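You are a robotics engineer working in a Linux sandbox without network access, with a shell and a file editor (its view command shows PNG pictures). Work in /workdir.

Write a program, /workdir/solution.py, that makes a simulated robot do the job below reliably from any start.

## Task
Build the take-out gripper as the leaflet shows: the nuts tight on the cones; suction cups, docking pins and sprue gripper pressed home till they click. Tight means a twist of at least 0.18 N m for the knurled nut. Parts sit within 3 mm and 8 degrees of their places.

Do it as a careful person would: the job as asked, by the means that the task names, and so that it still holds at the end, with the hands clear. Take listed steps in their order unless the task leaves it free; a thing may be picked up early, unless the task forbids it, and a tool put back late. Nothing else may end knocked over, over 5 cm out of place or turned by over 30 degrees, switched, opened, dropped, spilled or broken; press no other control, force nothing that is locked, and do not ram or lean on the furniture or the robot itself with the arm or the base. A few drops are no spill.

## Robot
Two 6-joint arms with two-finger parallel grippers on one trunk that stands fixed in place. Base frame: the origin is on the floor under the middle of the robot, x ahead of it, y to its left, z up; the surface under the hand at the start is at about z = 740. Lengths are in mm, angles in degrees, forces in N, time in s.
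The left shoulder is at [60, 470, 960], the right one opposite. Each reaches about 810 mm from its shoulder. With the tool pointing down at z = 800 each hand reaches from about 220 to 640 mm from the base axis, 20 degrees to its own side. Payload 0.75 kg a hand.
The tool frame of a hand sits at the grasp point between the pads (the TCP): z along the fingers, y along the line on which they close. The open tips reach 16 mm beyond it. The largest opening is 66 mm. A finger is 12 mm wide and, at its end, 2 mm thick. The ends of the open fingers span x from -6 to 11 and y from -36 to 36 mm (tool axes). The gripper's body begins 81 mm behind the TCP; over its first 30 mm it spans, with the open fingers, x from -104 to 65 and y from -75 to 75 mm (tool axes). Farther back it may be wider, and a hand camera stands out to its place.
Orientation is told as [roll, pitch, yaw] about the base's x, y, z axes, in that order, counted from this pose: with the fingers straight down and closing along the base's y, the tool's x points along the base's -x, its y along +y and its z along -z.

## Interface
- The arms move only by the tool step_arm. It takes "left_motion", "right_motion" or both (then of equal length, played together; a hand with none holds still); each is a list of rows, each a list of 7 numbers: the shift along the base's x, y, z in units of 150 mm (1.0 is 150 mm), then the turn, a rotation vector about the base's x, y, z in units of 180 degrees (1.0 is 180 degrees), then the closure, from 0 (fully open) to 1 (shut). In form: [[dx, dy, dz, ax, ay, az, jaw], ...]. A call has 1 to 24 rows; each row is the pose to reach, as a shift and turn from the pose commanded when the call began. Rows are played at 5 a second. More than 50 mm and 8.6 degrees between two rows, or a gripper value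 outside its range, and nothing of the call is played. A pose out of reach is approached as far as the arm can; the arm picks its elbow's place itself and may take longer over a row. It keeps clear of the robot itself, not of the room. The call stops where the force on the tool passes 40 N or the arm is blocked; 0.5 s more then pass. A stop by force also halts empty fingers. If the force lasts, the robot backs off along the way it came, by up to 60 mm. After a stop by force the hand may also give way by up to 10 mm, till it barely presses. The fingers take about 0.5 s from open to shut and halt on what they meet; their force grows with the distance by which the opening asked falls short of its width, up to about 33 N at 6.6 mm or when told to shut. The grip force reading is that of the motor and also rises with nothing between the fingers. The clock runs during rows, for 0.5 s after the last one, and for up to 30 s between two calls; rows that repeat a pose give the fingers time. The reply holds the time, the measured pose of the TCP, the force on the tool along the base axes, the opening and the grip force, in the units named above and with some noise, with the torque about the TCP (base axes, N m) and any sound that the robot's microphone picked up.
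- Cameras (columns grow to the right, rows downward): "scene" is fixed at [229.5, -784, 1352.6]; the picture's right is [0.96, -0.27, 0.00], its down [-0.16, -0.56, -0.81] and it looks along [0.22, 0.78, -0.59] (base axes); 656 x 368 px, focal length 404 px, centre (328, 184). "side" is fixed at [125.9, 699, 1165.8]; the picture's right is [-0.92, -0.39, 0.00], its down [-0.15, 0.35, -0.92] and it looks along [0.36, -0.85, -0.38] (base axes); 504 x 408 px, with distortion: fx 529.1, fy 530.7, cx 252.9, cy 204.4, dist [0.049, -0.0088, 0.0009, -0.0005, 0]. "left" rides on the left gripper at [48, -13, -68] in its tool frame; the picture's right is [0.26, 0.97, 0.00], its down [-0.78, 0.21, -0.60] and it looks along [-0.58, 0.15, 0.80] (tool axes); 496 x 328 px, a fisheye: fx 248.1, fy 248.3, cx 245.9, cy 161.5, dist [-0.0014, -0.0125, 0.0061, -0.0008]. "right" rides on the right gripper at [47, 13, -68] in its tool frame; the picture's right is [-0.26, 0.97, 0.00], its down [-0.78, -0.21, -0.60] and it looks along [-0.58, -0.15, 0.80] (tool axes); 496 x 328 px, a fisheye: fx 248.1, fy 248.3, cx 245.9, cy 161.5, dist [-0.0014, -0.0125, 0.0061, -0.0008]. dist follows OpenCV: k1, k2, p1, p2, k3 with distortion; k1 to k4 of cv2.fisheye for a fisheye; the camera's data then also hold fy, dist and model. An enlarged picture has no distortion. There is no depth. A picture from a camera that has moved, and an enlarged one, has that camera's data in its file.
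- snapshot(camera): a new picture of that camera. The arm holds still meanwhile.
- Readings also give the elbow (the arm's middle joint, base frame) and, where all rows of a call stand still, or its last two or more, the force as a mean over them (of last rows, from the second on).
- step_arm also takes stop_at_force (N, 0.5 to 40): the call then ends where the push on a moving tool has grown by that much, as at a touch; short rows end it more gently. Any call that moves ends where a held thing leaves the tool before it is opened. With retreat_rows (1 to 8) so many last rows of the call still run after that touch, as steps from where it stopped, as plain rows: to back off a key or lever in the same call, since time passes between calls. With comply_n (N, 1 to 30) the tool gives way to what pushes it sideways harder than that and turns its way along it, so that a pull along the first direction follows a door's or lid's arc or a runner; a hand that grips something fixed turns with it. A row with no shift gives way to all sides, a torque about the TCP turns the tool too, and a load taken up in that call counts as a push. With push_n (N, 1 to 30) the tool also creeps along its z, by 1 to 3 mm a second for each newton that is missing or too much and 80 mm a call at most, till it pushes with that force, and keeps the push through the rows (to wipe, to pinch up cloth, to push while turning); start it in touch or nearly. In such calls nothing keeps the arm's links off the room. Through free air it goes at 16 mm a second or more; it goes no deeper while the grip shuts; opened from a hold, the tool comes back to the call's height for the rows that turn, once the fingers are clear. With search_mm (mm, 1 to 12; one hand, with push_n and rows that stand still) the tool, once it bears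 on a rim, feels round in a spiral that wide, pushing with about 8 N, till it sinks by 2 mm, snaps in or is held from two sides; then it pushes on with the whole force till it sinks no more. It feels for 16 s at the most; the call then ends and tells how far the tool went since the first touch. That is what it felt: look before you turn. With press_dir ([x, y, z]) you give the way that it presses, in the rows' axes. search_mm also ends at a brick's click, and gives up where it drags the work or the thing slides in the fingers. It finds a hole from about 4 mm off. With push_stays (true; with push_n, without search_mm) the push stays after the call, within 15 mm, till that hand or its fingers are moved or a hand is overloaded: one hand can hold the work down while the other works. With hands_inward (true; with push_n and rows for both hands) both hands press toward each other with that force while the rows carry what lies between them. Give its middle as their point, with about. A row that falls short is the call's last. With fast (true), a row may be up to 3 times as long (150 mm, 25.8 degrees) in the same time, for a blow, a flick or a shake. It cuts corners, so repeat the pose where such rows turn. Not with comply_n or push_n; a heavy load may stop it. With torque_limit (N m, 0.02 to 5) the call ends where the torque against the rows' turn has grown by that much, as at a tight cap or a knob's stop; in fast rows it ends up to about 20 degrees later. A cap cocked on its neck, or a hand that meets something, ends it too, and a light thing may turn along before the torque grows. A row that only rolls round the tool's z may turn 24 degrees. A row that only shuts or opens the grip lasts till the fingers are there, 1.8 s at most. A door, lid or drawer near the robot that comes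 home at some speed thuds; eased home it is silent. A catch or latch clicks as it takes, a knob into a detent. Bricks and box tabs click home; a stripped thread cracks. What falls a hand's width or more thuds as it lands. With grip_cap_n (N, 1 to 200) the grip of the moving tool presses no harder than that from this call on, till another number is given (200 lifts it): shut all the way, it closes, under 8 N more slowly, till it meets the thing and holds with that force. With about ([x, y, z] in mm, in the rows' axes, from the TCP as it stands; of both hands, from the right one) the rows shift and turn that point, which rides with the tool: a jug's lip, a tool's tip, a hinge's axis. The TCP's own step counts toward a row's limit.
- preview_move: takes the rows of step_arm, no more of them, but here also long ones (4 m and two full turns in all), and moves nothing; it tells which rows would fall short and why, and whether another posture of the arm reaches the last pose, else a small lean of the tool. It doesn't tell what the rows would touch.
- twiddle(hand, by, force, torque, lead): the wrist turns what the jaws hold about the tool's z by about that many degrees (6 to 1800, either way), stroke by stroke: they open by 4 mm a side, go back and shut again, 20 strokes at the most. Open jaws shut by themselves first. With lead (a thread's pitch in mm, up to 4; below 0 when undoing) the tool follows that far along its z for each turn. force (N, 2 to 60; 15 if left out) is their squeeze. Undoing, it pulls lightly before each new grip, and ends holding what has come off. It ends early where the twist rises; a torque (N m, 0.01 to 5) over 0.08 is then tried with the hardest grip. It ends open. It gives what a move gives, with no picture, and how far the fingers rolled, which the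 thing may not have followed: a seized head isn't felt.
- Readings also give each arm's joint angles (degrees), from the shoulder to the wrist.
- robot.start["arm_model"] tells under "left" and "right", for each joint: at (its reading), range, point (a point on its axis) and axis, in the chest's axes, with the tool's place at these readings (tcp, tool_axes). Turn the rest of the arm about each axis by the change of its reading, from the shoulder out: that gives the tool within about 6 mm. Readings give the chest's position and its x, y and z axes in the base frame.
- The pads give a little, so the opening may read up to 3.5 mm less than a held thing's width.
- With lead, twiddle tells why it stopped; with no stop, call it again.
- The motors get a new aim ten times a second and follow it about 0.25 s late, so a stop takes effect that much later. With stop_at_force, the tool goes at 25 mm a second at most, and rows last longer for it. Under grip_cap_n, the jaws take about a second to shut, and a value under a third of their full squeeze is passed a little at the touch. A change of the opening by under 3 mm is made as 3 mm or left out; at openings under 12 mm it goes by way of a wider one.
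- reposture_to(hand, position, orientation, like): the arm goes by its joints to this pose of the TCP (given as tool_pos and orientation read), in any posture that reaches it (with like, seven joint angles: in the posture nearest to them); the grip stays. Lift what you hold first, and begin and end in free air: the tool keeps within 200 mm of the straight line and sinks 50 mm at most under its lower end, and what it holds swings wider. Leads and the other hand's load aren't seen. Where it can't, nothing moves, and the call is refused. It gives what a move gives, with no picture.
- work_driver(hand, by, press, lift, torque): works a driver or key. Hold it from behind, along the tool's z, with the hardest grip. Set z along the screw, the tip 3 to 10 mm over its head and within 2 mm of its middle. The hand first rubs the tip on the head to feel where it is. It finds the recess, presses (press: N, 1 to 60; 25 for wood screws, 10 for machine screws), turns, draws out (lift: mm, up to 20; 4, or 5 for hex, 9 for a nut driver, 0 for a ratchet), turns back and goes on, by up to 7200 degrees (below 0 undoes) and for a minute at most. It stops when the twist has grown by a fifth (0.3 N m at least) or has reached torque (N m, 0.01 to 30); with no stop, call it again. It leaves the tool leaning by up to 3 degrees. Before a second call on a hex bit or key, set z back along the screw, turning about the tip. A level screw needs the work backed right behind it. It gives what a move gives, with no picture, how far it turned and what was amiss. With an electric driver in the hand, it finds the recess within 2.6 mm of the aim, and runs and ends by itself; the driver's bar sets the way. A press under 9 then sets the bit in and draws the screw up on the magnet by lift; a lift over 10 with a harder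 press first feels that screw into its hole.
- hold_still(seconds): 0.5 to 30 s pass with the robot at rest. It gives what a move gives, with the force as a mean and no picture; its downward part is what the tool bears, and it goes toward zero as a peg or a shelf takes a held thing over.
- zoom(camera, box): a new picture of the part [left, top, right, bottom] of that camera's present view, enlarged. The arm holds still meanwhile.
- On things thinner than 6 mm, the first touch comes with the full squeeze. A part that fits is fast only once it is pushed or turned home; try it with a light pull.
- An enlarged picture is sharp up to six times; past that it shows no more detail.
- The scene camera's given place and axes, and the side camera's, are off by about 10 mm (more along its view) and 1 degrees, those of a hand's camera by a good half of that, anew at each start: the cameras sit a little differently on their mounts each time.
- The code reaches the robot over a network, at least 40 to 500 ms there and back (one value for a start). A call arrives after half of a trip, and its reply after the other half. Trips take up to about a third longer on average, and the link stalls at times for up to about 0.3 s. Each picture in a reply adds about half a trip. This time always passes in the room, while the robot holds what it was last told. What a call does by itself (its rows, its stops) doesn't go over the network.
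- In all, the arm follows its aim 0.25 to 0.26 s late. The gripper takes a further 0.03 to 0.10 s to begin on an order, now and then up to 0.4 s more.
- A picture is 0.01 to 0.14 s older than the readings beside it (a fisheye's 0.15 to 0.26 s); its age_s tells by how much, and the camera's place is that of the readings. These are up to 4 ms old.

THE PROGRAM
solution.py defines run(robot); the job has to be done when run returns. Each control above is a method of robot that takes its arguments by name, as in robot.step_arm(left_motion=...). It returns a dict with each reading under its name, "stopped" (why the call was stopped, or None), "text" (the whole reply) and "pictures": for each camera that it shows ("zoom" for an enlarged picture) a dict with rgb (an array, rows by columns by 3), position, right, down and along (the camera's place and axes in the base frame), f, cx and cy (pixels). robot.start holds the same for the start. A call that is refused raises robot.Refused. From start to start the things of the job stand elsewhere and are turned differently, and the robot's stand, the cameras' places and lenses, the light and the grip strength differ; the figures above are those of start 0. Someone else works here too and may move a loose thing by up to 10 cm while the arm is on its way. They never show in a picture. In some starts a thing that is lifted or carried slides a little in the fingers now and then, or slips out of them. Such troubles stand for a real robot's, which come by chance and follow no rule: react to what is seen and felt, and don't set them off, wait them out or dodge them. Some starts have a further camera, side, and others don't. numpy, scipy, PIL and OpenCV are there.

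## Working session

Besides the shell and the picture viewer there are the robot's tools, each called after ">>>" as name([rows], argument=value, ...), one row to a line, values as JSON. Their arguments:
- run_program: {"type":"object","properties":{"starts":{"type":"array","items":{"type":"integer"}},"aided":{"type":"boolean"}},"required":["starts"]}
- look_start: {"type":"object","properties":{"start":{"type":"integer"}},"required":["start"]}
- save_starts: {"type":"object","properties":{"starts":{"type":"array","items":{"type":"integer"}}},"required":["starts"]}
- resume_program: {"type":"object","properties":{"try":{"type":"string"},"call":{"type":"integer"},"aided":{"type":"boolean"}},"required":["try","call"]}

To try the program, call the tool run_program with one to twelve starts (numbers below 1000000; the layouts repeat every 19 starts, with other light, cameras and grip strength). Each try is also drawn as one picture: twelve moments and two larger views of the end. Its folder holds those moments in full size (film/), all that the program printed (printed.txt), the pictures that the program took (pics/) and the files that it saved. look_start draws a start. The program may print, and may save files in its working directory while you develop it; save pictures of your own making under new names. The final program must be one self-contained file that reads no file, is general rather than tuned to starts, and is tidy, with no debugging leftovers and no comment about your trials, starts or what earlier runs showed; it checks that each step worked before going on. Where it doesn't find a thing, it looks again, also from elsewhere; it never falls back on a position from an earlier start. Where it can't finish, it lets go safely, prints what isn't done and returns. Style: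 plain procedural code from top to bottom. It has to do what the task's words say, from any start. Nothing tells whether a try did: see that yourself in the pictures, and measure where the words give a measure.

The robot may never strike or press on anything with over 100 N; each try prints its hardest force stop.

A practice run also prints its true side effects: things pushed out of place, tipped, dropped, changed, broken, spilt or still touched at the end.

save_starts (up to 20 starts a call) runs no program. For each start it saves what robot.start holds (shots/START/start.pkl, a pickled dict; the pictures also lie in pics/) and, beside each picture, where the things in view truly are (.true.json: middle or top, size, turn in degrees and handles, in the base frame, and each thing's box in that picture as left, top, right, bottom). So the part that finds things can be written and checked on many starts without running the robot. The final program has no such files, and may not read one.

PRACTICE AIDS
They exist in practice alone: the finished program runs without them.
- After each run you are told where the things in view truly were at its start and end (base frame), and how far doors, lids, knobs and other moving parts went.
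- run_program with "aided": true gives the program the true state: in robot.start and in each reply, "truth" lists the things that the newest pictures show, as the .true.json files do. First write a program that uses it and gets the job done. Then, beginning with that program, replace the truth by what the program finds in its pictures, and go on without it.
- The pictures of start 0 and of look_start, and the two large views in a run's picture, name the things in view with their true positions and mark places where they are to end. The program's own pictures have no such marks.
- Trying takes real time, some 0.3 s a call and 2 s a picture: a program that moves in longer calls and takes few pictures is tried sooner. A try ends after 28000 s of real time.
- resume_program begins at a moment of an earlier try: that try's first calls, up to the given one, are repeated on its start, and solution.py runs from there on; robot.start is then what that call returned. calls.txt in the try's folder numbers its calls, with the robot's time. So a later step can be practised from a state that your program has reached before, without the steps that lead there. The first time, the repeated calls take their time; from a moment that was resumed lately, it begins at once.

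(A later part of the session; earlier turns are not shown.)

```bash
cd /workdir; cat src/c.py src/d.py
```

```text
# ---------------------------------------------------------------- room for the hand

# Radius and height of the cylinder that encloses each kind of part.
BULK = {"cone": (17.9, 22.0), "nut": (13.3, 14.0), "cup": (14.3, 26.0), "sprue": (11.0, 81.0), "pin": (8.0, 83.0)}
RACK_OFFSET, RACK_HALF = np.array([-135.0, -140.0, -40.0]), np.array([22.0, 82.0, 10.0])
LEAFLET_HALF_WIDTH, LEAFLET_DEPTH, LEAFLET_HEIGHT, LEAFLET_LEAN, LEAFLET_LIP = 210.0, 193.0, 265.0, rad(27), 7.0
DECK_CENTRE, DECK_HALF = np.array([-30.0, 0.0, 670.0]), np.array([212.0, 620.0, 205.0])
FINGERTIP = np.array([2.6, 0.0, 16.0])


def box_points(low, high, pitch):
    axes = [np.linspace(a, b, int((b - a) / pitch) + 2) for a, b in zip(low, high)]
    points = np.stack(np.meshgrid(*axes), -1).reshape(-1, 3)
    return points[((points == low) | (points == high)).any(1)]


def finger_points():
    """Points on one finger, with y counted outward from its pad."""
    points = []
    for s in (0, 3, 7, 12, 17, 23, 30, 37, 45, 53, 61, 69, 78, 88):
        half = 5.5 + 0.326 * min(s, 69)
        for y in (0.08 * s, min(2 + 0.44 * s, 27)):
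            points += [FINGERTIP + (x, y, -s) for x in np.linspace(-half, half, int(half / 4.5) + 2)]
    return np.array(points)


FINGER = finger_points()
FINGER_ENDS = 2 * int((FINGER[:, 2] > FINGERTIP[2] - 20).sum())
HAND_BODY = np.vstack([box_points((-20, -77, -112), (20, 77, -81), 16),
                       box_points((-40, -35, -200), (40, 35, -112), 25),
                       [(x, y, z) for y in (-22, -11, 0, 11, 22) for x, z in
                        ((61, -71), (71, -81), (49, -78), (35, -83), (65, -110), (-102, -94), (-83, -104),
                         (-64, -112), (-111, -117), (-45, -112), (-100, -140))]])


def hand_points(opening):
    """Points on the hand, those on the ends of the fingers first."""
    finger = FINGER + [0, opening / 2, 0]
    return np.vstack([np.stack([finger, finger * [1, -1, 1]], 1).reshape(-1, 3), HAND_BODY])


def part_points(kind, foot, R):
    radius, height = BULK[kind]
    return np.vstack([circle(foot + z * R[:, 2], radius, 10, R)[0] for z in (0, height / 2, height)])


def box_distance(points, centre, R, half):
    local = np.tensordot(R.T, points - centre, (1, -1))
    d = [np.abs(x) - size for x, size in zip(local, half)]
    return np.sqrt(sum(np.maximum(x, 0) ** 2 for x in d)) + np.minimum(np.max(d, 0), 0)


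def plate_distance(points):
    return box_distance(points, on_plate(np.array([0, 0, -25.0])), about_z(W.plate[3]), np.r_[PLATE_HALF, 25.0])


def leaflet_distance(points):
    x, y, z = np.moveaxis((points - [*W.leaflet[:2], TABLE_Z]) @ about_z(W.leaflet[2]), -1, 0)
    in_front = z * np.sin(LEAFLET_LEAN) - x * np.cos(LEAFLET_LEAN)
    return np.max([in_front, np.abs(y) - LEAFLET_HALF_WIDTH, x - LEAFLET_DEPTH, z - LEAFLET_HEIGHT], 0) - 3


def posts(skip=()):
    """Upright cylinders on the table and the plate: x, y, radius, top."""
    found = [(*on_plate(stud)[:2], 5.0, W.plate[2] + STUD_HEIGHT) for stud in STUDS]
    found += [(*shoulder[:2], 95.0, 1020.0) for shoulder in SHOULDER.values()]
    for part in W.parts:
        if not any(part is other for other in skip):
            radius, height = BULK[part.kind]
            found.append((*part.foot[:2], radius, part.foot[2] + height))
    return np.array(found)


def clearance(points, skip=(), ends=0):
    """The least distance from each set of points to anything; the first few may come close to what is below."""
    table = points[..., 2] - TABLE_Z
    plate = plate_distance(points)
    table[..., :ends] += 30
    plate[..., :ends] += 30 * (points[..., :ends, 2].min(-1, keepdims=True, initial=1e4) > W.plate[2] - 4)
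    d = np.min([table, plate, box_distance(points, on_plate(RACK_OFFSET), about_z(W.plate[3]), RACK_HALF),
                box_distance(points, DECK_CENTRE, LEVEL, DECK_HALF), leaflet_distance(points)], 0).min(-1)
    low, high = points.reshape(-1, 3).min(0), points.reshape(-1, 3).max(0)
    for x, y, radius, top in posts(skip):
        if low[2] - 30 < top and (np.abs((low + high)[:2] / 2 - (x, y)) < (high - low)[:2] / 2 + radius + 30).all():
            side, above = np.hypot(points[..., 0] - x, points[..., 1] - y) - radius, points[..., 2] - top
            gap = np.hypot(np.maximum(side, 0), np.maximum(above, 0)) + np.minimum(np.maximum(side, above), 0)
            d = np.minimum(d, gap.min(-1))
    return d


def placed(points, p, R):
    """Points of the tool in the base frame, for a pose or a stack of poses."""
    return p[..., None, :] + points @ np.swapaxes(R, -1, -2)


def moving_points(hand):
    """The hand as it is now, with what it holds."""
    arm = W.arm[hand]
    points = hand_points(arm.gap)
    if arm.held:
        points = np.vstack([points, part_points(arm.held.kind, arm.grip.foot, arm.grip.R)])
    return points


def within_reach(hand, p, R, margin=2.0):
    """The position drawn toward the shoulder as far as the arm needs."""
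    w = p - HAND_LENGTH * R[:, 2] - SHOULDER[hand] - W.arm[hand].model[14:17]
    room = np.sqrt(max((REACH - margin) ** 2 - w[2] ** 2, 1.0))
    return p - np.r_[unit(w[:2]), 0] * max(0.0, np.hypot(w[0], w[1]) - room)


def travel(hand, p, R, rest=1):
    """Go from one free pose to another, over whatever stands between."""
    arm = W.arm[hand]
    points, skip, (p0, R0) = moving_points(hand), [arm.held], true_pose(hand)
    goal = joints_for(hand, p, R)
    ends = clearance(placed(points, np.array([p0, p]), np.array([R0, R])), skip)
    best = None
    for height in (0, 860, 900, 940, 990, 1050):
        stops = [joints_for(hand, within_reach(hand, np.r_[a[:2], height], axes), axes)
                 for a, axes in ((p0, R0), (p, R)) if a[2] < height - 5]
        path = stops + [goal]
        poses = [true_pose(hand, a + (b - a) * t) for a, b in zip([arm.q] + stops, path)
                 for t in np.linspace(0, 1, int(np.abs(b - a).max() / rad(3)) + 2)]
        away = np.array([[norm(x - p0), norm(x - p)] for x, _ in poses])
        wanted = np.minimum((ends - 2 + 0.15 * away).min(1), 22.0)
        spare = (clearance(placed(points, *map(np.array, zip(*poses))), skip) - wanted).min()
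        if best is None or spare > best[0]:
            best = spare, path
        if spare >= 0:
            break
    if best[0] < -1: log('   TRAVEL spare', best[0], ends)  #D
    drive(hand, best[1], rest=rest)


def park(hand):
    p = np.array([300.0, np.sign(SHOULDER[hand][1]) * 500, 960.0])
    if norm(true_pose(hand)[0] - p) > 40:
        travel(hand, p, attitude(bearing(hand, p), rad(10)), rest=0)


def use(hand):
    """Get the other arm out of the way."""
    park(HANDS[1 - HANDS.index(hand)])


# ---------------------------------------------------------------- planning

# For each kind: the opening that passes over it, the heights at which it is gripped, the height over
# the plate at which its foot meets the stud or the hole, and the height at which it is let go.
OPENING = {"cone": 45.0, "nut": 36.0, "cup": 38.0, "sprue": 34.0, "pin": 28.0}
GRIP_HEIGHTS = {"cone": (0,), "nut": (0,), "cup": (15, 22), "sprue": (33, 50), "pin": (48, 62)}
ENTRY = {"cone": STUD_HEIGHT, "nut": STUD_HEIGHT, "cup": STUD_HEIGHT, "sprue": 0.0, "pin": 0.0}
HOME = {"cone": 0.0, "nut": 22.0, "cup": 46.0, "sprue": -12.0, "pin": -13.0}
THREAD_START, THREAD_PITCH = 31.0, 1.5
TIGHT_TWIST, LAST_STROKE = 0.18, rad(18)
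TILTS = rad([0, 10, -10, 20, -20, 27, -27, 33, -33, 39, -39, 45, -45])
SPINS = np.array([about_z(angle) for angle in rad(np.arange(0, 360, 10))])
HOOK_HEIGHT = {"cone": 19.5, "nut": 11.5, "cup": 22.0}
ROOMY, TIGHT, BARELY = 12.0, 4.0, 0.0
NEVER = -1000.0


def make_grip(kind, tilt, height, aside=0.0, cost=0.0):
    """How a part sits in the hand: its foot and its axes in the tool frame."""
    R = attitude(0, tilt)
    height = max(height, 2.5 + abs(5.5 * np.sign(tilt) - aside) * abs(np.sin(tilt)) + 5 * np.cos(tilt))
    pads = FINGERTIP + (aside, 0, -10 if height > 30 else -5)
    return SimpleNamespace(kind=kind, foot=pads - height * R[2], R=R.T, cost=cost + 4 * abs(tilt) + 0.2 * (tilt < 0))


GRIPS = {kind: sorted((make_grip(kind, tilt, height, aside, 2.5 * k + abs(aside))
                       for k, height in enumerate(heights) for tilt in TILTS for aside in (0, -2.5, 2.5)),
                      key=lambda grip: grip.cost) for kind, heights in GRIP_HEIGHTS.items()}


def tool_pose(grip, foot, R):
    """The pose of the tool that has its part at this foot with these axes."""
    axes = R @ grip.R.T
    return foot - axes @ grip.foot, axes


def list_places():
    points = {"cone": STUDS, "nut": STUDS, "sprue": HOLES[1:2], "cup": STUDS, "pin": HOLES[::2]}
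    return [SimpleNamespace(kind=kind, point=point + HOME[kind] * UP, turn=0.0, final=True)
            for kind in points for point in points[kind]]


def open_places(kind):
    return [place for place in W.places if place.kind == kind and not any(part.place is place for part in W.parts)]


def place_pose(place):
    return on_plate(place.point), about_z(W.plate[3] + place.turn)


def stack_under(foot):
    return [part for part in W.parts if norm((part.foot - foot)[:2]) < 8]


def strain(hand, p, R):
    """A little for each awkward thing in a posture."""
    q = np.abs(np.degrees(joints_for(hand, p, R))).T
    return (0.05 * np.maximum(0, stretch(hand, p, R) - 565) + 0.08 * np.maximum(0, 28 - q[4])
            + 0.002 * q[5] + 0.03 * np.maximum(0, q[5] - 145) + 0.004 * q[3])


def rate_spins(hand, grip, foot, R, rise, least):
    """For each spin of a grip about the part's axis, how well the hand can be there; 0 is best."""
    p, axes = tool_pose(grip, foot, R @ SPINS)
    reach = REACH if least >= TIGHT else UTMOST_REACH
    able = reachable(hand, p + rise * UP, axes, reach) & reachable(hand, p, axes, reach)
    room = np.full(len(SPINS), NEVER)
    if able.any():
        room[able] = clearance(placed(hand_points(OPENING[grip.kind]), p[able], axes[able]), stack_under(foot), FINGER_ENDS)
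    return np.where(room >= least, -(ROOMY - np.minimum(room, ROOMY)) ** 2 / ROOMY - strain(hand, p, axes), NEVER)


def rate_taking(hand, grip, part, least):
    return rate_spins(hand, grip, part.foot, part.R, 40.0, least)


def rate_putting(hand, grip, place, least):
    rise = ENTRY[place.kind] - place.point[2] + 8 if place.point[2] > -20 else 20.0
    return rate_spins(hand, grip, *place_pose(place), rise, least)


def plan_transfer(part, place, least, memo):
    """The best way to carry a part to a place, or just to take it up, in one grip; None if there is none."""
    def rated(rate, hand, grip, thing):
        key = hand, id(grip), id(thing), least
        if key not in memo:
            memo[key] = thing, rate(hand, grip, thing, least)
        return memo[key][1]

    best = None
    for grip in GRIPS[part.kind]:
        if best and best.score > -grip.cost - 0.5:
            break
        for hand in HANDS:
            taking = rated(rate_taking, hand, grip, part)
            if taking.max() == NEVER:
                continue
            putting = rated(rate_putting, hand, grip, place) if place else np.zeros(len(SPINS))
            if part.kind == "sprue":
                putting = np.maximum(putting, np.roll(putting, len(SPINS) // 2))
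            else:
                putting = putting.max()
            scores = taking + putting - grip.cost
            if scores.max() > (best.score if best else NEVER / 2):
                p, R = tool_pose(grip, part.foot, part.R @ SPINS[scores.argmax()])
                best = SimpleNamespace(score=scores.max(), part=part, place=place, hand=hand, p=p, R=R, shift=None)
    return best


def moved(part, foot, R):
    return SimpleNamespace(**dict(vars(part), foot=foot, R=R))


def resting_places(part):
    """Free places at which a part can be set down on its way, those in easy reach of both arms first."""
    if part.kind in ("sprue", "pin"):
        spots = [SimpleNamespace(kind=part.kind, point=hole - 6 * UP, turn=angle, final=False) for hole in HOLES
                 for angle in rad([0, 45, 90, 135] if part.kind == "sprue" else [0])]
        spots = [spot for spot in spots if all(other is part for other in stack_under(place_pose(spot)[0]))]
    else:
        spots = [SimpleNamespace(kind=part.kind, point=np.array([x, y, TABLE_Z - PLATE_Z]), turn=0.0, final=False)
                 for x in np.arange(-190, 60, 20.0) for y in np.arange(-300, 301, 20.0)]
        shapes = np.array([part_points(part.kind, *place_pose(spot)) for spot in spots])
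        room = clearance(shapes, [part], shapes.shape[1])
        spots = [spot for spot, gap in zip(spots, room) if gap > 24 and place_pose(spot)[0][0] > 260]
    return sorted(spots, key=lambda spot: max(norm(place_pose(spot)[0] - shoulder) for shoulder in SHOULDER.values()))


def plan_relay(part, place, least, memo):
    """A move to a resting place from which the part can go on to its own place."""
    plans, others = [], [other for other in W.parts if other is not part]
    for spot in resting_places(part)[:24]:
        first = plan_transfer(part, spot, least, memo)
        if first:
            parts, W.parts = W.parts, others
            second = plan_transfer(moved(part, *place_pose(spot)), place, TIGHT, memo)
            W.parts = parts
            if second:
                first.score += second.score
                plans.append(first)
        if len(plans) >= 4 and part.kind != "sprue":
            break
    return max(plans, key=lambda plan: plan.score, default=None)


def hook_attitudes():
    """Tool axes at which one corner of the shut fingers is lowest, and that corner."""
    R = np.array([attitude(heading, lean) @ about_z(spin) for heading in rad(np.arange(0, 360, 10))
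                  for lean in rad(np.arange(20, 61, 4)) for spin in rad(np.arange(0, 360, 10))])
    R = R[(np.abs(R[:, 2, 0]) > 0.25) & (np.abs(R[:, 2, 1]) < 0.65)]
    return R, FINGERTIP - np.column_stack([5.5 * np.sign(R[:, 2, 0]), 2 * np.clip(R[:, 2, 1] / 0.4, -1, 1), 0 * R[:, 2, 2]])


def plan_slide(part):
    """How to draw a part out of a tight corner with a corner of the shut fingers in its bore."""
    R, corner = hook_attitudes()
    p = part.foot + HOOK_HEIGHT[part.kind] * UP - np.einsum("nij,nj->ni", R, corner)
    fingers, hooks = hand_points(0), []
    for hand in HANDS:
        able = np.flatnonzero(reachable(hand, p + 12 * UP, R, UTMOST_REACH) & reachable(hand, p, R, UTMOST_REACH))
        able = able[plate_distance(placed(fingers[:2 * len(FINGER):7], p[able], R[able])).min(-1) > -4]
        for some in np.array_split(able, len(able) // 300 + 1) if len(able) else ():
            room = clearance(placed(fingers, p[some], R[some]), [part], FINGER_ENDS)
            scores = np.minimum(room, ROOMY) - 3 * np.abs(R[some, 2, 1]) - strain(hand, p[some], R[some]) / 2
            hooks += [(score, hand, k) for score, k in zip(scores, some)]
    hooks = sorted(hooks, reverse=True)[:60]
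    shape, best = part_points(part.kind, part.foot, LEVEL), None
    parts, W.parts = W.parts, [other for other in W.parts if other is not part]
    for direction in rad(np.arange(0, 360, 15)):
        for length in (30, 45, 60, 80, 100, 125):
            shift = length * about_z(direction)[:, 0]
            way = np.outer(np.linspace(0, 1, length // 10 + 1), shift)
            room = clearance(shape + way[:, None], (), len(shape))
            able = [(score, hand, k) for score, hand, k in hooks if reachable(hand, p[k] + shift + 12 * UP, R[k], UTMOST_REACH)]
            if room.min() < min(room[0], 8) - 1 or not able:
                break
            taking = plan_transfer(moved(part, part.foot + shift, LEVEL), None, 8.0, {})
            if taking:
                for score, hand, k in able[:12]:
                    room = clearance(placed(fingers, p[k] + way, R[k]), (), FINGER_ENDS)
                    score += min(room.min(), ROOMY) - min(room[0], ROOMY) - 0.015 * length + taking.score / 5
                    if best is None or score > best.score:
                        best = SimpleNamespace(score=score, room=room.min(), part=part, hand=hand, p=p[k], R=R[k],
                                               corner=corner[k], shift=shift)
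                break
    W.parts = parts
    return best if best and best.room > BARELY - 3 else None


def choose_pair(kind):
    """The part to go on with and its place, such that all parts of the kind get there with the least trouble."""
    parts, places, memo = loose_parts(kind), open_places(kind), {}
    plans = [[plan_transfer(part, place, TIGHT, memo) for place in places] for part in parts]
    scores = np.array([[plan.score if plan else -25 for plan in row] for row in plans])
    scores -= np.array([[4 * part.setbacks] for part in parts])
    i, j = max(zip(*linear_sum_assignment(scores, maximize=True)), key=lambda pair: scores[pair])
    return parts[i], places[j]


def plan_move(part, place):
    """The next move of a part toward a place: straight there, to a resting place, or a slide."""
    memo = {}
    if plan_transfer(part, None, TIGHT, memo):
        plan = plan_transfer(part, place, TIGHT, memo) or plan_relay(part, place, TIGHT, memo)
        slide = None
    else:
        slide = plan_slide(part) if part.kind in HOOK_HEIGHT else None
        plan = slide if slide and slide.room > TIGHT else None
    plan = (plan or plan_transfer(part, place, 2.0, memo) or plan_relay(part, place, 2.0, memo) or slide
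            or plan_transfer(part, place, BARELY, memo) or plan_relay(part, place, BARELY, memo))
    if plan is None:
        raise Trouble(f"no way was found to bring a {part.kind} to its place")
    return plan


def plan_strokes(foot):
    """The hand, the grip and the longest sweep of spins with which a nut can be turned."""
    plans, count = [], len(SPINS)
    for tilt in TILTS:
        grip = make_grip("nut", tilt, 0, 0.0 if tilt else -1.5)
        for hand in HANDS:
            free = rate_spins(hand, grip, foot, LEVEL, 12.0, 7.0) > -4.5
            q = joints_for(hand, *tool_pose(grip, foot, SPINS))
            joined = free & np.roll(free, 1) & (np.abs(q - np.roll(q, 1, 0)).max(1) < rad(25))
            for first in range(count):
                steps = np.argmin(np.r_[joined[(first - np.arange(30)) % count], False])
                plans.append((steps - 10 * abs(tilt) - 3 * (tilt != 0) - 0.1 * (tilt < 0), steps, hand, grip, first))
    _, steps, hand, grip, first = max((plan for plan in plans if plan[1] >= 2), key=lambda plan: plan[0], default=[0] * 5)
    if not steps:
        raise Trouble("no way was found to turn a nut")
    return hand, grip, first * 2 * np.pi / count, steps * 2 * np.pi / count
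```

```bash
cd /workdir; cat src/e.py
```

```text
# ---------------------------------------------------------------- looking about

SIGHT = unit(np.array([0.0, -0.25, 1.0]))       # in the camera's axes, a little above the fingers

# Viewpoints as swing, tilt, flip, distance; and points of the table, for the left arm, as x, y, swing.
CALIBRATION = [(-15, 0, 0, 380), (0, 5, 0, 230), (50, 15, 0, 190), (-50, 25, 0, 190), (0, 35, 0, 170), (45, 30, 1, 200)]
SURVEY = [(290, 110, 0), (570, 110, 20), (570, 350, 0), (320, 350, 0)]


def side(hand):
    return np.sign(SHOULDER[hand][1])


def viewpoint(hand, target, swing, tilt, flip, distance, lowest=0.0):
    """A free tool pose whose camera looks at the target, or None."""
    arm = W.arm[hand]
    R = attitude(bearing(hand, target) - side(hand) * rad(swing), rad(tilt), flip)
    p = target - distance * (R @ arm.mount_R @ SIGHT) - R @ arm.mount_p
    for rise in range(0, 150, 10):
        there = within_reach(hand, p + rise * UP, R)
        if there[2] > lowest and clearance(placed(hand_points(FULL_OPENING), there, R)) > 22:
            return (there, R) if reachable(hand, there, R) else None
    return None


def in_sight(hand, p, R, points):
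    """The share of the points that the hand's camera would see from a pose."""
    arm = W.arm[hand]
    eye = p + R @ arm.mount_p
    rays = points[:, None] + (eye - points)[:, None] * np.linspace(0.01, 1, 40)[None, :, None]
    hidden = np.min([plate_distance(rays), leaflet_distance(rays) + 5, box_distance(rays, DECK_CENTRE, LEVEL, DECK_HALF) + 10], 0)
    return ((hidden.min(1) > 0) & (unit(points - eye) @ (R @ arm.mount_R @ SIGHT) > np.cos(rad(27)))).mean()


def viewpoints(hand, points, distance):
    """Poses from which the points can be seen, the best first."""
    target, rated = points.mean(0), []
    for swing in (0, 30, -30, 60, -60, 90, -90):
        for tilt, flip in ((0, 0), (15, 0), (30, 0), (15, 1), (30, 1), (42, 1)):
            pose = viewpoint(hand, target, swing, tilt, flip, distance)
            if pose:
                ray = pose[0] + pose[1] @ W.arm[hand].mount_p - target
                rated.append((in_sight(hand, *pose, points) + 0.3 * unit(ray)[2] - norm(ray) / 700 - abs(swing) / 2000, pose))
    return [pose for _, pose in sorted(rated, key=lambda entry: -entry[0])]


def look_from(hand, pose):
    travel(hand, *pose, rest=2)
    return look(hand)


def find_plate(hand):
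    """Sight the plate from high up, trying other aims till it is found."""
    guess = W.plate[:3].copy()
    for dx, dy in ((0, 0), (-70, 0), (70, 0), (0, 100), (0, -100), (-70, 100), (-70, -100), (70, 100), (70, -100)):
        pose = viewpoint(hand, guess + (dx, dy, 0), *CALIBRATION[0], lowest=870)
        if pose and sight_plate(look_from(hand, pose), 70 if W.sightings else 180):
            return
    raise Trouble("the base plate was not found")


def calibrate(hand):
    """Fit an arm's error model to views of the plate, then look over its side of the table."""
    use(hand)
    find_plate(hand)
    W.leaflet = np.array([W.plate[0] + 150, W.plate[1], 0.0])
    pictures, sighted = [], 0
    for settings in CALIBRATION[1:] * 2:
        pose = viewpoint(hand, W.plate[:3], *settings, lowest=870)
        if pose and sighted < len(CALIBRATION) - 1:
            view = look_from(hand, pose)
            sighted += bool(sight_plate(view, 60 if sighted < 3 else 0) or sight_plate(view, 60))
            pictures.append((hand, view.picture))
    if sighted < 3:
        raise Trouble(f"the {hand} camera could not make out the base plate")
    for x, y, swing in SURVEY:
        pose = viewpoint(hand, np.array([x, side(hand) * y, TABLE_Z]), swing, 0, 0, 290, lowest=870)
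        if pose:
            pictures.append((hand, look_from(hand, pose).picture))
    return pictures


def survey():
    pictures = calibrate("right") + calibrate("left")
    find_leaflet(make_view(*entry) for entry in pictures)
    for entry in pictures:
        notice(make_view(*entry))
    search(list(SHAPES))


def search(kinds):
    """Look round the plate and then over the table till no part of these kinds is missing."""
    near = [on_plate(np.array([x, y, TABLE_Z - PLATE_Z])) for x, y in
            ((100, 70), (100, -70), (0, 160), (0, -160), (-105, 70), (-105, -70), (130, 200), (130, -200))]
    far = [np.array([x, y, TABLE_Z]) for y in (250, -250, 430, -430) for x in (270, 450, 630)]
    last = [W.last_seen[kind] for kind in kinds if kind in W.last_seen]
    for target in last + near + far:
        if all(missing(kind) <= 0 for kind in kinds):
            return
        hand = "left" if target[1] > 0 else "right"
        log('search', hand, target, [(k, missing(k)) for k in kinds])  #D
        use(hand)
        for pose in viewpoints(hand, circle(target + 10 * UP, 20.0, 12)[0], 240)[:1]:
            notice(look_from(hand, pose))


def inspect(hand, part, hover):
    """Find a loose part exactly, from where the hand waits over it if it can be seen from there."""
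    points = part_points(part.kind, part.foot, part.R)
    poses = [hover] if in_sight(hand, *hover, points) > 0.85 else []
    for attempt in range(3):
        poses = poses or viewpoints(hand, points, 140)[:8:4]
        if not poses:
            break
        view = look_from(hand, poses.pop(0))
        notice(view)
        if not any(other is part for other in W.parts):
            break
        fit = standing_part(table_view(view, part.kind), part.kind, part.foot, 6)
        log('   inspect', part.kind, part.foot, fit and (fit.foot - part.foot, round(fit.share, 2), round(fit.scale, 1), round(fit.like.seen, 2), round(fit.like.inside, 2), round(fit.like.rim, 2)), truth(part))  #D
        if fit and fit.scale > 1.2:
            part.foot = np.r_[fit.foot[:2], part.foot[2]]
            if part.kind != "sprue":
                return
            angle, clarity = jaw_turn(view, part.foot)
            log('   jaws', np.degrees(angle), clarity)  #D
            part.R = about_z(angle)
            if clarity > 0.7 or attempt == 2:
                return
    forget(part)
    raise Trouble(f"a {part.kind} was not where it had been seen")


# ---------------------------------------------------------------- handling

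HELD_GAP = {"cone": 34.2, "nut": 25.9, "cup": 22.0, "sprue": 20.6, "pin": 15.0}
FEELERS = [(0, 0), (0, 0), (1.6, 0), (-1.6, 0), (0, 1.6), (0, -1.6)]


def grips_it(hand, kind):
    return abs(W.arm[hand].gap - HELD_GAP[kind]) < (6.5 if kind == "cup" else 3.0)


def lifted(hand, p, R, height):
    return within_reach(hand, p + height * UP, R), R


def hover_pose(plan):
    """Where the hand waits, with its fingertips clear of the part's top."""
    top = plan.part.foot[2] + BULK[plan.part.kind][1]
    return lifted(plan.hand, plan.p, plan.R, max(top + 32 - plan.p[2], 25))


def rise(hand, height):
    p, R = true_pose(hand)
    glide(hand, *lifted(hand, p, R, height), step=10, rest=2)


def come_down(hand, p, R, start):
    """Go straight down to a pose from a height over it."""
    arm = W.arm[hand]
    over = p + start * UP if reachable(hand, p + start * UP, R, UTMOST_REACH) else lifted(hand, p, R, start)[0]
    glide(hand, over, R)
    settle(hand, over, R, 1.5, 2)
    friction = arm.friction.copy()
    glide(hand, p + 4 * UP, R, step=8)
    settle(hand, p, R, 1.2, 3)
    say('down', hand, p)  #D
    if norm(true_pose(hand)[0] - p) > 4:
        arm.friction = friction
        raise Trouble(f"the {hand} fingers met something on their way down")


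def see_in_hand(view, doubt):
    """Measure how the held part sits between the fingers; doubt is by how many mm it may have slid."""
    arm = W.arm[view.hand]
    kind, (p, R) = arm.held.kind, true_pose(view.hand, view.q)
    for slid in (doubt, 3 * doubt):
        spread = [slid, 0.5, slid, rad(0.5), rad(1.5 * slid), rad(0.5)]
        fit = fit_part(view, kind, p + R @ arm.grip.foot, R @ arm.grip.R, R, spread, 2.5 * slid, pinched=R[:, 1])
        log('   inhand', kind, arm.grip.foot, fit and (R.T @ (fit.foot - p) - arm.grip.foot, np.degrees(turn_vector(R.T @ fit.R @ arm.grip.R.T)), round(fit.edges.good.mean(), 2), fit.edges.good.sum()))  #D
        if fit and fit.edges.good.mean() > 0.5 and fit.edges.good.sum() > 15:
            arm.grip = SimpleNamespace(kind=kind, foot=R.T @ (fit.foot - p), R=R.T @ fit.R)
            return True
    return False


def take(plan):
    hand, part, arm = plan.hand, plan.part, W.arm[plan.hand]
    hover = hover_pose(plan)
    order_opening(hand, OPENING[part.kind])
    travel(hand, *hover)
    come_down(hand, plan.p, plan.R, hover[0][2] - plan.p[2] - 8)
    set_opening(hand, 0)
    say('shut', hand, plan.p)  #D
    if not grips_it(hand, part.kind):
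        set_opening(hand, OPENING[part.kind])
        raise Trouble(f"the fingers did not shut on the {part.kind}")
    p, R = true_pose(hand)
    arm.held = part
    arm.grip = SimpleNamespace(kind=part.kind, foot=R.T @ (part.foot - p) * (1, 0, 1), R=R.T @ part.R)
    arm.grip.R = turn(np.cross(arm.grip.R[:, 2], arm.grip.R[:, 2] * (1, 0, 1))) @ arm.grip.R
    glide(hand, p + 20 * UP, R, step=7)
    rise(hand, 25)
    see_in_hand(look(hand), 1.5)


def slide(plan):
    """Put a corner of the shut fingers into a part's bore and draw the part over the table."""
    hand, part = plan.hand, plan.part
    order_opening(hand, 0)
    travel(hand, *hover_pose(plan))
    glide(hand, plan.p + 11 * UP, plan.R, step=8)
    glide(hand, plan.p + 7 * UP, plan.R, step=2)
    aim(hand, plan.p + 7 * UP, plan.R, plan.corner, 0.7)
    say('over bore', hand, plan.p)  #D
    glide(hand, plan.p, plan.R, step=2, free=False)
    say('in bore', hand, plan.p)  #D
    shot(part.foot)  #D
    drive(hand, [joints_for(hand, plan.p, plan.R)], rest=1, free=False, push=3.0)
    say('pressing', hand, plan.p)  #D
    glide(hand, plan.p + plan.shift, plan.R, step=5, free=False, push=3.0)
    say('slid', hand, plan.p + plan.shift)  #D
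    p, R = true_pose(hand)
    part.foot = np.r_[(p + R @ plan.corner)[:2], part.foot[2]]
    shot(part.foot)  #D
    glide(hand, *lifted(hand, p, R, 8), step=3, free=False)
    rise(hand, 25)


def foot_height(hand):
    return W.arm[hand].held.foot[2] - W.plate[2]


def press_home(hand, p, R):
    """Push straight down, harder and harder, till the part clicks."""
    W.clicked = False
    for force in (5, 9, 13, 17, 21):
        clicked = W.clicked
        goal = joints_for(hand, np.r_[p[:2], true_pose(hand)[0][2] - 1.5], R)
        drive(hand, [goal] * 2, rest=2, free=False, push=force)
        say(f'push {force} {foot_height(hand):.1f}', hand, p)  #D
        if clicked:
            break
    drive(hand, [W.arm[hand].q] * 2, free=False)
    return W.clicked


def lead_home(hand, place, pose_at):
    """Lower the held part from just over its stud or hole; tells whether it has got where it should."""
    kind, entry = place.kind, ENTRY[place.kind]
    if kind in ("cone", "nut"):
        glide(hand, *pose_at(entry - 8), step=3, free=False)
        say(f'entering {foot_height(hand):.1f}', hand, pose_at(entry - 8)[0])  #D
        if foot_height(hand) > entry - 4:
            return False
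        end = THREAD_START if kind == "nut" else HOME[kind]
        glide(hand, *pose_at(end + 8), step=5, free=False)
        glide(hand, *pose_at(end - 1), step=3, free=False, rest=1)
        if foot_height(hand) > end + 1.5:
            drive(hand, [joints_for(hand, *pose_at(end))] * 2, rest=1, free=False, push=5.0)
            drive(hand, [W.arm[hand].q] * 2, free=False)
        say(f'lowered {foot_height(hand):.1f}', hand, pose_at(end)[0])  #D
        return foot_height(hand) < end + 4
    glide(hand, *pose_at(entry - 3), step=2, free=False)
    say(f'entering {foot_height(hand):.1f}', hand, pose_at(entry - 3)[0])  #D
    if place.final:
        return press_home(hand, *pose_at(HOME[kind]))
    for _ in range(3):
        if foot_height(hand) > place.point[2] + 1.5:
            drive(hand, [joints_for(hand, *pose_at(place.point[2]))] * 2, rest=1, free=False, push=4.0)
    drive(hand, [W.arm[hand].q] * 2, free=False)
    return foot_height(hand) < -3.5


def let_go(hand, place):
    arm = W.arm[hand]
    part, arm.held = arm.held, None
    if place.point[2] > -20:
        part.foot, part.R = place_pose(place)
        part.foot[2] += THREAD_START - HOME["nut"] if part.kind == "nut" else 0
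    else:
        part.foot, part.R = np.r_[part.foot[:2], TABLE_Z], LEVEL
    part.place = place if place.final else None
    set_opening(hand, OPENING[part.kind])
    p, R = true_pose(hand)
    glide(hand, p + 12 * UP, R, step=6)
    rise(hand, max(part.foot[2] + BULK[part.kind][1], W.plate[2] + STUD_HEIGHT if place.final else 0) + 20 - p[2])
    return part


def put(hand, place):
    """Carry the held part to a place and leave it there."""
    arm = W.arm[hand]
    scores = rate_putting(hand, arm.grip, place, BARELY)
    if place.kind == "sprue":
        scores[np.arange(len(SPINS)) % (len(SPINS) // 2) > 0] = NEVER
    if scores.max() == NEVER:
        raise Trouble(f"the {place.kind} can't be brought to its place as it is held")
    spin, offset = SPINS[scores.argmax()], np.zeros(3)

    def pose_at(height):
        foot, R = place_pose(place)
        return tool_pose(arm.grip, foot + offset + (height - place.point[2]) * UP, R @ spin)

    if place.point[2] < -20:
        travel(hand, *lifted(hand, *pose_at(place.point[2]), 35))
        glide(hand, *pose_at(place.point[2] + 6), step=8)
        glide(hand, *pose_at(place.point[2] - 0.5), step=2, free=False, rest=1)
        say('set down', hand, pose_at(place.point[2])[0])  #D
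        return let_go(hand, place)
    entry = ENTRY[place.kind]
    for attempt, feeler in enumerate(FEELERS):
        view = look_from(hand, lifted(hand, *pose_at(entry), 24))
        seen = sight_plate(view)
        see_in_hand(view, 1.0 if attempt == 0 else 2.0)
        offset = np.r_[feeler, 0.0] + (0.7 * seeming_shift(view, seen, place.point + (entry - place.point[2]) * UP) if seen else 0)
        glide(hand, *pose_at(entry + 9), step=6)
        glide(hand, *pose_at(entry + 5), step=2)
        aim(hand, *pose_at(entry + 5), arm.grip.foot)
        log('   aimed', offset, about_z(-W.plate[3]) @ (arm.held.foot - W.plate[:3]) - place.point)  #D
        if lead_home(hand, place, pose_at):
            return let_go(hand, place)
        shot(arm.held.foot)  #D
        glide(hand, *pose_at(entry + 8), step=4, free=False)
    raise Trouble(f"the {place.kind} would not go into its place")


def seeming_shift(view, seen, point):
    """How far from where the model has it a point of the plate appeared in a picture."""
    return view.p + view.R @ seen.R.T @ (point - seen.p) - on_plate(point)


def height_in_place(view, part):
    """The height of a mounted part's foot over the plate, or None where it can't be made out."""
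    fit = fit_part(view, part.kind, part.foot, part.R, LEVEL, [0.5, 0.5, 4.0, FIXED, FIXED, FIXED], 5)
    like = fit and likeness(view, part.kind, fit.foot, fit.R)
    log('   in place', part.kind, fit and (fit.foot - on_plate(part.place.point), round(fit.edges.good.mean(), 2), fit.edges.good.sum(), round(like.inside, 2)), truth(part))  #D
    if fit is None or fit.edges.good.sum() < 12 or fit.edges.good.mean() < 0.3 or like.inside < 0.3:
        return None
    return fit.foot[2] - W.plate[2]


def tighten(nut):
    """Run a nut down its stud, stroke by stroke, till it sits on its cone and the fingers slip round it."""
    hand, grip, first, sweep = plan_strokes(place_pose(nut.place)[0])
    upright = abs(grip.R[0, 2]) < 0.01
    log('tighten', hand, np.degrees([np.arcsin(grip.R[0, 2]), first, sweep]))  #D

    def pose_at(spin, rise=0.0):
        return tool_pose(grip, nut.foot + rise * UP, about_z(spin))

    def swing(end, sink=0.0, **options):
        axes = true_pose(hand)[1] @ grip.R
        start = first - sweep / 2 + wrap(np.arctan2(axes[1, 0], axes[0, 0]) - first + sweep / 2)
        count = int(abs(end - start) / rad(21 if options.get("fast") else 7.3)) + 1
        way = zip(np.linspace(start, end, count + 1)[1:], np.linspace(0, -sink, count + 1)[1:])
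        drive(hand, [joints_for(hand, *pose_at(*step)) for step in way], **options)

    def stroke(start, angle, **options):
        """Grip, turn and let go; gives the torque that was read at the end, or None if the turn was stopped."""
        swing(start, fast=upright)
        settle(hand, *pose_at(start), 1.3, 3)
        set_opening(hand, 0)
        if not grips_it(hand, "nut"):
            raise Trouble("the fingers did not shut on the nut")
        sink = min(THREAD_PITCH * angle / (2 * np.pi), nut.foot[2] - W.plate[2] - HOME["nut"])
        try:
            swing(start - angle, sink, free=False, push=2.0, **options)
            torque = W.reply[hand + "_ft_torque"][2]
            nut.foot[2] -= sink
        except Trouble:
            torque = None
        say('stroke %d' % np.degrees(angle), hand, pose_at(start - angle)[0]); log('      grip', W.reply[hand + '_grip_force'], np.degrees(W.arm[hand].q[5]))  #D
        set_opening(hand, OPENING["nut"] + 4)
        return torque

    use(hand)
    order_opening(hand, OPENING["nut"] + 4)
    nut.foot[:2] = place_pose(nut.place)[0][:2]
    stud_top = W.plate[2] + STUD_HEIGHT
    sight_plate(look_from(hand, lifted(hand, *pose_at(first), stud_top + 18 - nut.foot[2])))
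    come_down(hand, *pose_at(first), stud_top + 6 - nut.foot[2])
    idle, turned, seated_stalls = [], 0.0, 0
    total = 0  #D
    while turned < rad(4000):
        for _ in range(int(np.ceil(rad(235) / sweep))):
            if PROBE and not any(p.tight for p in W.parts) and total >= 0 and total + sweep > rad(2125):  #D
                if rad(2125) - total > .2: stroke(first, rad(2125) - total, fast=upright)  #D
                total = -1e9; probe(hand, nut, swing, pose_at, first)  #D
            total += sweep  #D
            torque = stroke(first, sweep, torque_limit=0.14, fast=upright)
            turned += sweep
            if torque is None or (idle and torque > np.median(idle) + 0.14):
                torque = None
                break
            idle.append(torque)
        height = height_in_place(look(hand), nut)
        if height is not None:
            nut.foot[2] = W.plate[2] + max(height, HOME["nut"])
        if torque is None:
            torques = [stroke(first - min(phase, sweep - LAST_STROKE), LAST_STROKE, rest=1) for phase in rad([0, 12, 24])]
            twists = [torque - np.median(idle or [0.08]) for torque in torques if torque is not None]
            log('   twists', np.round(twists, 2).tolist(), np.median(idle or [0.08]))  #D
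            height = height_in_place(look(hand), nut)
            seated_stalls += height is None or height < HOME["nut"] + 2
            if seated_stalls >= (1 if sum(twist >= TIGHT_TWIST for twist in twists) >= 2 else 3):
                nut.foot[2], nut.tight = W.plate[2] + HOME["nut"], True
                return rise(hand, stud_top + 18 - nut.foot[2])
    raise Trouble("a nut would not run down its stud")
```

```bash
cd /workdir; cat src/f.py src/dev.py; cat off.py ih.py cups.py summ.py seg.sh sub.py
```

```text
# ---------------------------------------------------------------- the job

def holder():
    return next((hand for hand in HANDS if W.arm[hand].held), None)


def advance(kind):
    """Make one move toward having the parts of a kind mounted."""
    if len(loose_parts(kind)) < len(open_places(kind)):
        search([kind])
    if not loose_parts(kind):
        raise Trouble(f"no loose {kind} was found")
    part, place = choose_pair(kind)
    part.setbacks += 1
    plan = plan_move(part, place)
    for _ in range(3):
        log('plan', kind, part.foot, place.point, plan.hand, 'score %.1f' % plan.score, 'shift', plan.shift, 'z', plan.R[:, 2], plan.shift is None and plan.place.point)  #D
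        hand, hover = plan.hand, hover_pose(plan)
        use(hand)
        order_opening(hand, OPENING[kind])
        inspect(hand, part, hover)
        plan = plan_move(part, place)
        if plan.hand == hand and norm(hover_pose(plan)[0] - hover[0]) < 40:
            break
    use(plan.hand)
    if plan.shift is not None:
        slide(plan)
    else:
        take(plan)
        put(plan.hand, plan.place)
        if part.place:
            height_in_place(look(plan.hand), part)
    part.setbacks -= 1


def recover():
    """After trouble: draw back, and set down or write off what was in a hand."""
    for hand in HANDS:
        arm = W.arm[hand]
        if arm.held:
            set_opening(hand, 0)
            if not grips_it(hand, arm.held.kind):
                log('LOST', arm.held.kind, arm.held.foot, arm.gap)  #D
                forget(arm.held)
                arm.held = None
                look(hand)  #D
        if true_pose(hand)[0][2] < 900:
            rise(hand, 40)
        if arm.held:
            for place in open_places(arm.held.kind) + resting_places(arm.held):
                if rate_putting(hand, arm.grip, place, TIGHT).max() > NEVER:
                    put(hand, place)
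                    break


def persist(work, done, patience):
    """Repeat a piece of work till it is done, putting up with so many setbacks."""
    setback = False
    for _ in range(40):
        try:
            if setback:
                recover()
            setback = False
            if done():
                return
            work()
        except Trouble as trouble:
            log('TROUBLE', trouble)  #D
            patience, setback = patience - 1, True
            if patience < 0:
                raise
    raise Trouble("the work made no headway")


def slack_nuts():
    return [part for part in W.parts if part.kind == "nut" and part.place and not part.tight]


def assemble():
    if 'BLOB' not in globals():  #D
        survey()  #D
    checkpoint('survey')  #D
    for kind in ("cone", "nut", "sprue", "cup", "pin"):
        persist(lambda: advance(kind), lambda: not open_places(kind), 8)
        checkpoint(kind)  #D
        if kind == "nut":
            persist(lambda: tighten(slack_nuts()[0]), lambda: not slack_nuts(), 6)
            checkpoint('tight')  #D


def run(robot):
    robot = Spy(robot)  #D
    if 'BLOB' in globals(): restore(robot, BLOB)  #D
    else: begin(robot); keep_cams(robot)  #D
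    try:
        assemble()
    except Trouble as trouble:
        print("Not finished:", trouble)
    except Exception: log(format_exc()); print('CRASH', format_exc()[-300:])  #D
    try:
        for hand in HANDS:
            park(hand)
    finally: dump()  #D

# ---- development only
import pickle, time, sys
from traceback import format_exc
np.set_printoptions(precision=1, suppress=True, linewidth=250)
LOG = []
LOGFILE = []
class Spy:
    def __init__(s, robot):
        s.robot, s.start, s.Refused, s.n, s.truth = robot, robot.start, robot.Refused, 0, robot.start.get('truth')
        s.txt = open('texts.txt', 'w'); LOGFILE.append(open('log.txt', 'w'))
    def __getattr__(s, name):
        def call(**kw):
            r = getattr(s.robot, name)(**kw); s.n += 1
            if r.get('truth') is not None: s.truth = r['truth']
            if name == 'zoom' and kw['camera'] in HANDS:
                pic = dict(r['pictures']['zoom']); pic['rgb'] = cv2.imencode('.jpg', pic['rgb'], [1, 95])[1]
                LOG.append(dict(n=s.n, hand=kw['camera'], picture=pic, truth=r.get('truth'), state=pickle.dumps({k: v for k, v in state().items() if k != 'sightings'})))
            short = {k: (v if 'motion' not in k else (len(v), np.round(v[-1], 3).tolist())) for k, v in kw.items()}
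            lines = [l for l in r['text'].split('\n') if not l.startswith(('left_', 'right_', 'chest', 'time_s', 'left joints', 'right joints'))]
            s.txt.write(f"{s.n} t={r.get('time_s')} {name} {short} stopped={r.get('stopped')} | {' / '.join(lines)[:400]}\n"); s.txt.flush()
            heard = [l for l in lines if l.startswith('heard') or 'out of reach' in l]
            if heard or r.get('stopped'): log('   !!', heard, r.get('stopped'))
            return r
        return call
def log(*a):
    if LOGFILE: print(f"{W.robot.n:4d} {W.reply.get('time_s', 0):6.0f}", ' '.join(str(x) for x in a).replace('np.float64', '').replace('np.int64', '').replace('array', '').replace('np.float32', ''), file=LOGFILE[0], flush=True)
def state(): return {k: v for k, v in vars(W).items() if k not in ('robot', 'reply')}
def checkpoint(name):
    pickle.dump((W.robot.n, state()), open(f'cp_{name}.pkl', 'wb')); log('CHECKPOINT', name)
def restore(robot, blob):
    import base64, zlib
    n, st = pickle.loads(zlib.decompress(base64.b64decode(blob))); vars(W).update(st); W.robot = robot; robot.n = n; W.reply = robot.start
def dump(): pickle.dump(LOG, open('log.pkl', 'wb'))
def say(tag, hand, goal=None):
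    p, R = true_pose(hand)
    log('  ', tag, 'err', None if goal is None else p - goal, 'F', np.array(W.reply[hand + '_contact_force']), 'Tz', W.reply[hand + '_ft_torque'][2], 'gap', W.arm[hand].gap)
def truth(part):
    T = [t for t in (W.robot.truth or []) if part.kind in t['name']]
    if not T: return ''
    t = min(T, key=lambda t: norm(np.array(t['centre'][:2]) - part.foot[:2])); return 'TRUE', t['centre'], t['yaw'], t['tilt']
def shot(X, half=60):
    cam = 'side' if 'side' in W.cams else 'scene'; p = W.cams[cam]
    d = np.array(X) + 15 * UP - p['position']; z = d @ p['along']
    u, v = p['cx'] + p['f'] * d @ p['right'] / z, p['cy'] + p['f'] * d @ p['down'] / z; w = half * p['f'] / z
    H, Wd = p['shape']
    if SHOTS and 0 < u < Wd and 0 < v < H: W.robot.zoom(camera=cam, box=[float(x) for x in (max(0, u - w), max(0, v - w), min(Wd, u + w), min(H, v + w))]); log('   shot', cam)
SHOTS = True
def keep_cams(robot):
    W.cams = {k: dict({a: b for a, b in p.items() if a != 'rgb'}, shape=p['rgb'].shape[:2]) for k, p in robot.start['pictures'].items()}
def drawfit(view, edges, k=1, im=None):
    if im is None: im = cv2.resize(view.rgb[..., ::-1].astype(np.uint8), None, fx=k, fy=k, interpolation=cv2.INTER_CUBIC)
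    for uv, i in zip(edges.uv, edges.good): cv2.circle(im, tuple(((uv + .5) * k - .5).round().astype(int)), 1, (0, 255, 0) if i else (255, 0, 255), -1)
    return im
PROBE = True
def probe(hand, nut, swing, pose_at, first):
    for k in range(5):
        swing(first); settle(hand, *pose_at(first), 1.0, 3); set_opening(hand, 0); out = []; look(hand); out.append(truth(nut)[2])
        for a in range(4, 29, 4):
            swing(first - rad(a), free=False, push=2.0, rest=1); t = W.reply[hand + '_ft_torque'][2]; look(hand); out.append((int(truth(nut)[2]), t))
        log('   probe', out, W.reply[hand + '_grip_force'], W.arm[hand].gap); set_opening(hand, 40)
exec(open('/workdir/lib.py').read())
import glob,json
def load(run): return pickle.load(open(f'/workdir/runs/{run}/log.pkl','rb'))
def view_of(L,n):
    e=next(e for e in L if e['n']>=n); vars(W).update(pickle.loads(e['state'])); W.sightings=[]; W.truth=e['truth']
    v=make_view(e['hand'],dict(e['picture'],rgb=cv2.imdecode(e['picture']['rgb'],1))); v.n=e['n']; return v
def bgr(v,g=1.): return (255*(v.rgb[...,::-1]/255.)**g).astype(np.uint8).copy()
exec(open('off.py').read())
def crop(v,X,half,im=None,k=2):
    c=project(v,X)[0]*k; im=drawfit(v,SimpleNamespace(uv=[],good=[]),k) if im is None else im
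    h=int(half*k*v.f/norm(X-v.p)); im=cv2.copyMakeBorder(im,h,h,h,h,0); x,y=int(c[0]),int(c[1]); return im[y:y+2*h,x:x+2*h]
def inhand(run,n,doubt=1.0):
    L=load(run); v=view_of(L,n); arm=W.arm[v.hand]; p,R=true_pose(v.hand,v.q); kind=arm.held.kind
    fit=fit_part(v,kind,p+R@arm.grip.foot,R@arm.grip.R,R,[doubt,.5,doubt,rad(.5),rad(1.5*doubt),rad(.5)],2.5*doubt,pinched=R[:,1])
    return crop(v,fit.foot+fit.R@middle_of(kind),28,drawfit(v,fit.edges,2))
if __name__=='__main__':
    mont([inhand(a.split(':')[0],int(a.split(':')[1])) for a in sys.argv[1:]],'v/a.png',3,330)
import re,glob,sys
kind=sys.argv[2]
for d in sorted(glob.glob(f'runs/{sys.argv[1]}*'),key=lambda d:int(d.split('start')[1])):
    out='';on=False;n=0
    for l in open(d+'/log.txt'):
        if ' plan ' in l:
            on=' plan '+kind in l
            if on:
                z=re.search(r' z \[(.*?)\]',l).group(1).split(); n=0
                import math; out+='\n  %s t%d '%(l.split()[0],round(math.degrees(math.asin(min(1,math.hypot(float(z[0]),float(z[1])))))))
        if not on or n>2: continue
        if 'shut err' in l: out+='g'+l.split()[-1]
        m=re.search(r'entering (\S+) err \[(.*?)\]',l)
        if m:
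            n+=1; e=[float(x) for x in m.group(2).split()]
            if n<=2: out+=' | e%.1f(%.1f)'%(float(m.group(1)),(e[0]**2+e[1]**2)**.5)
        m=re.search(r'push (\d+) (\S+) err',l)
        if m: out+=' %.0f'%float(m.group(2))
        if 'snap' in l: out+=' *'
    print(d[5:],re.sub(r'\n  \d+ t\d+ (?=\n|$)','',out))
import re,glob,sys
import numpy as np
np.set_printoptions(precision=1,suppress=True)
for d in sorted(glob.glob(f'runs/{sys.argv[1]}*'),key=lambda d:int(d.split('start')[1])):
    T=open(d+'/log.txt').read().split('\n')
    cps=[l.split()[3][:3]+':'+l.split()[1] for l in T if 'CHECKPOINT' in l]
    print(d[5:],' '.join(cps),'| plans',sum(' plan ' in l for l in T),'aimed',sum('aimed' in l for l in T),'search',sum(' search ' in l for l in T),'slides',sum('over bore' in l for l in T),'set',sum('set down' in l for l in T),'noplate',sum('no plate' in l for l in T))
    skip=sys.argv[2] if len(sys.argv)>2 else 'zzzz'
    for l in T:
        if re.search('TROUBLE|LOST|TRAVEL|!!|Error',l) and not re.search(skip,l): print('    ',re.sub(r'\s+',' ',l)[:150])
# usage: seg.sh run from to
awk -v a=$2 -v b=$3 '$1>=a && $1<=b' runs/$1/log.txt | grep -v "  plate \|shot" | sed 's/  */ /g; s/(\[ /([/g; s/ Tz [-0-9.]*//; s/stopped in row/row/; s/(the readings.*//; s/; the commanded.*//' | cut -c1-${4:-150}
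def sub(f,a,b,n=1):
    s=open(f'/workdir/src/{f}.py').read(); assert s.count(a)==1 or (n==0 and a in s),(f,a,s.count(a)); open(f'/workdir/src/{f}.py','w').write(s.replace(a,b))
```

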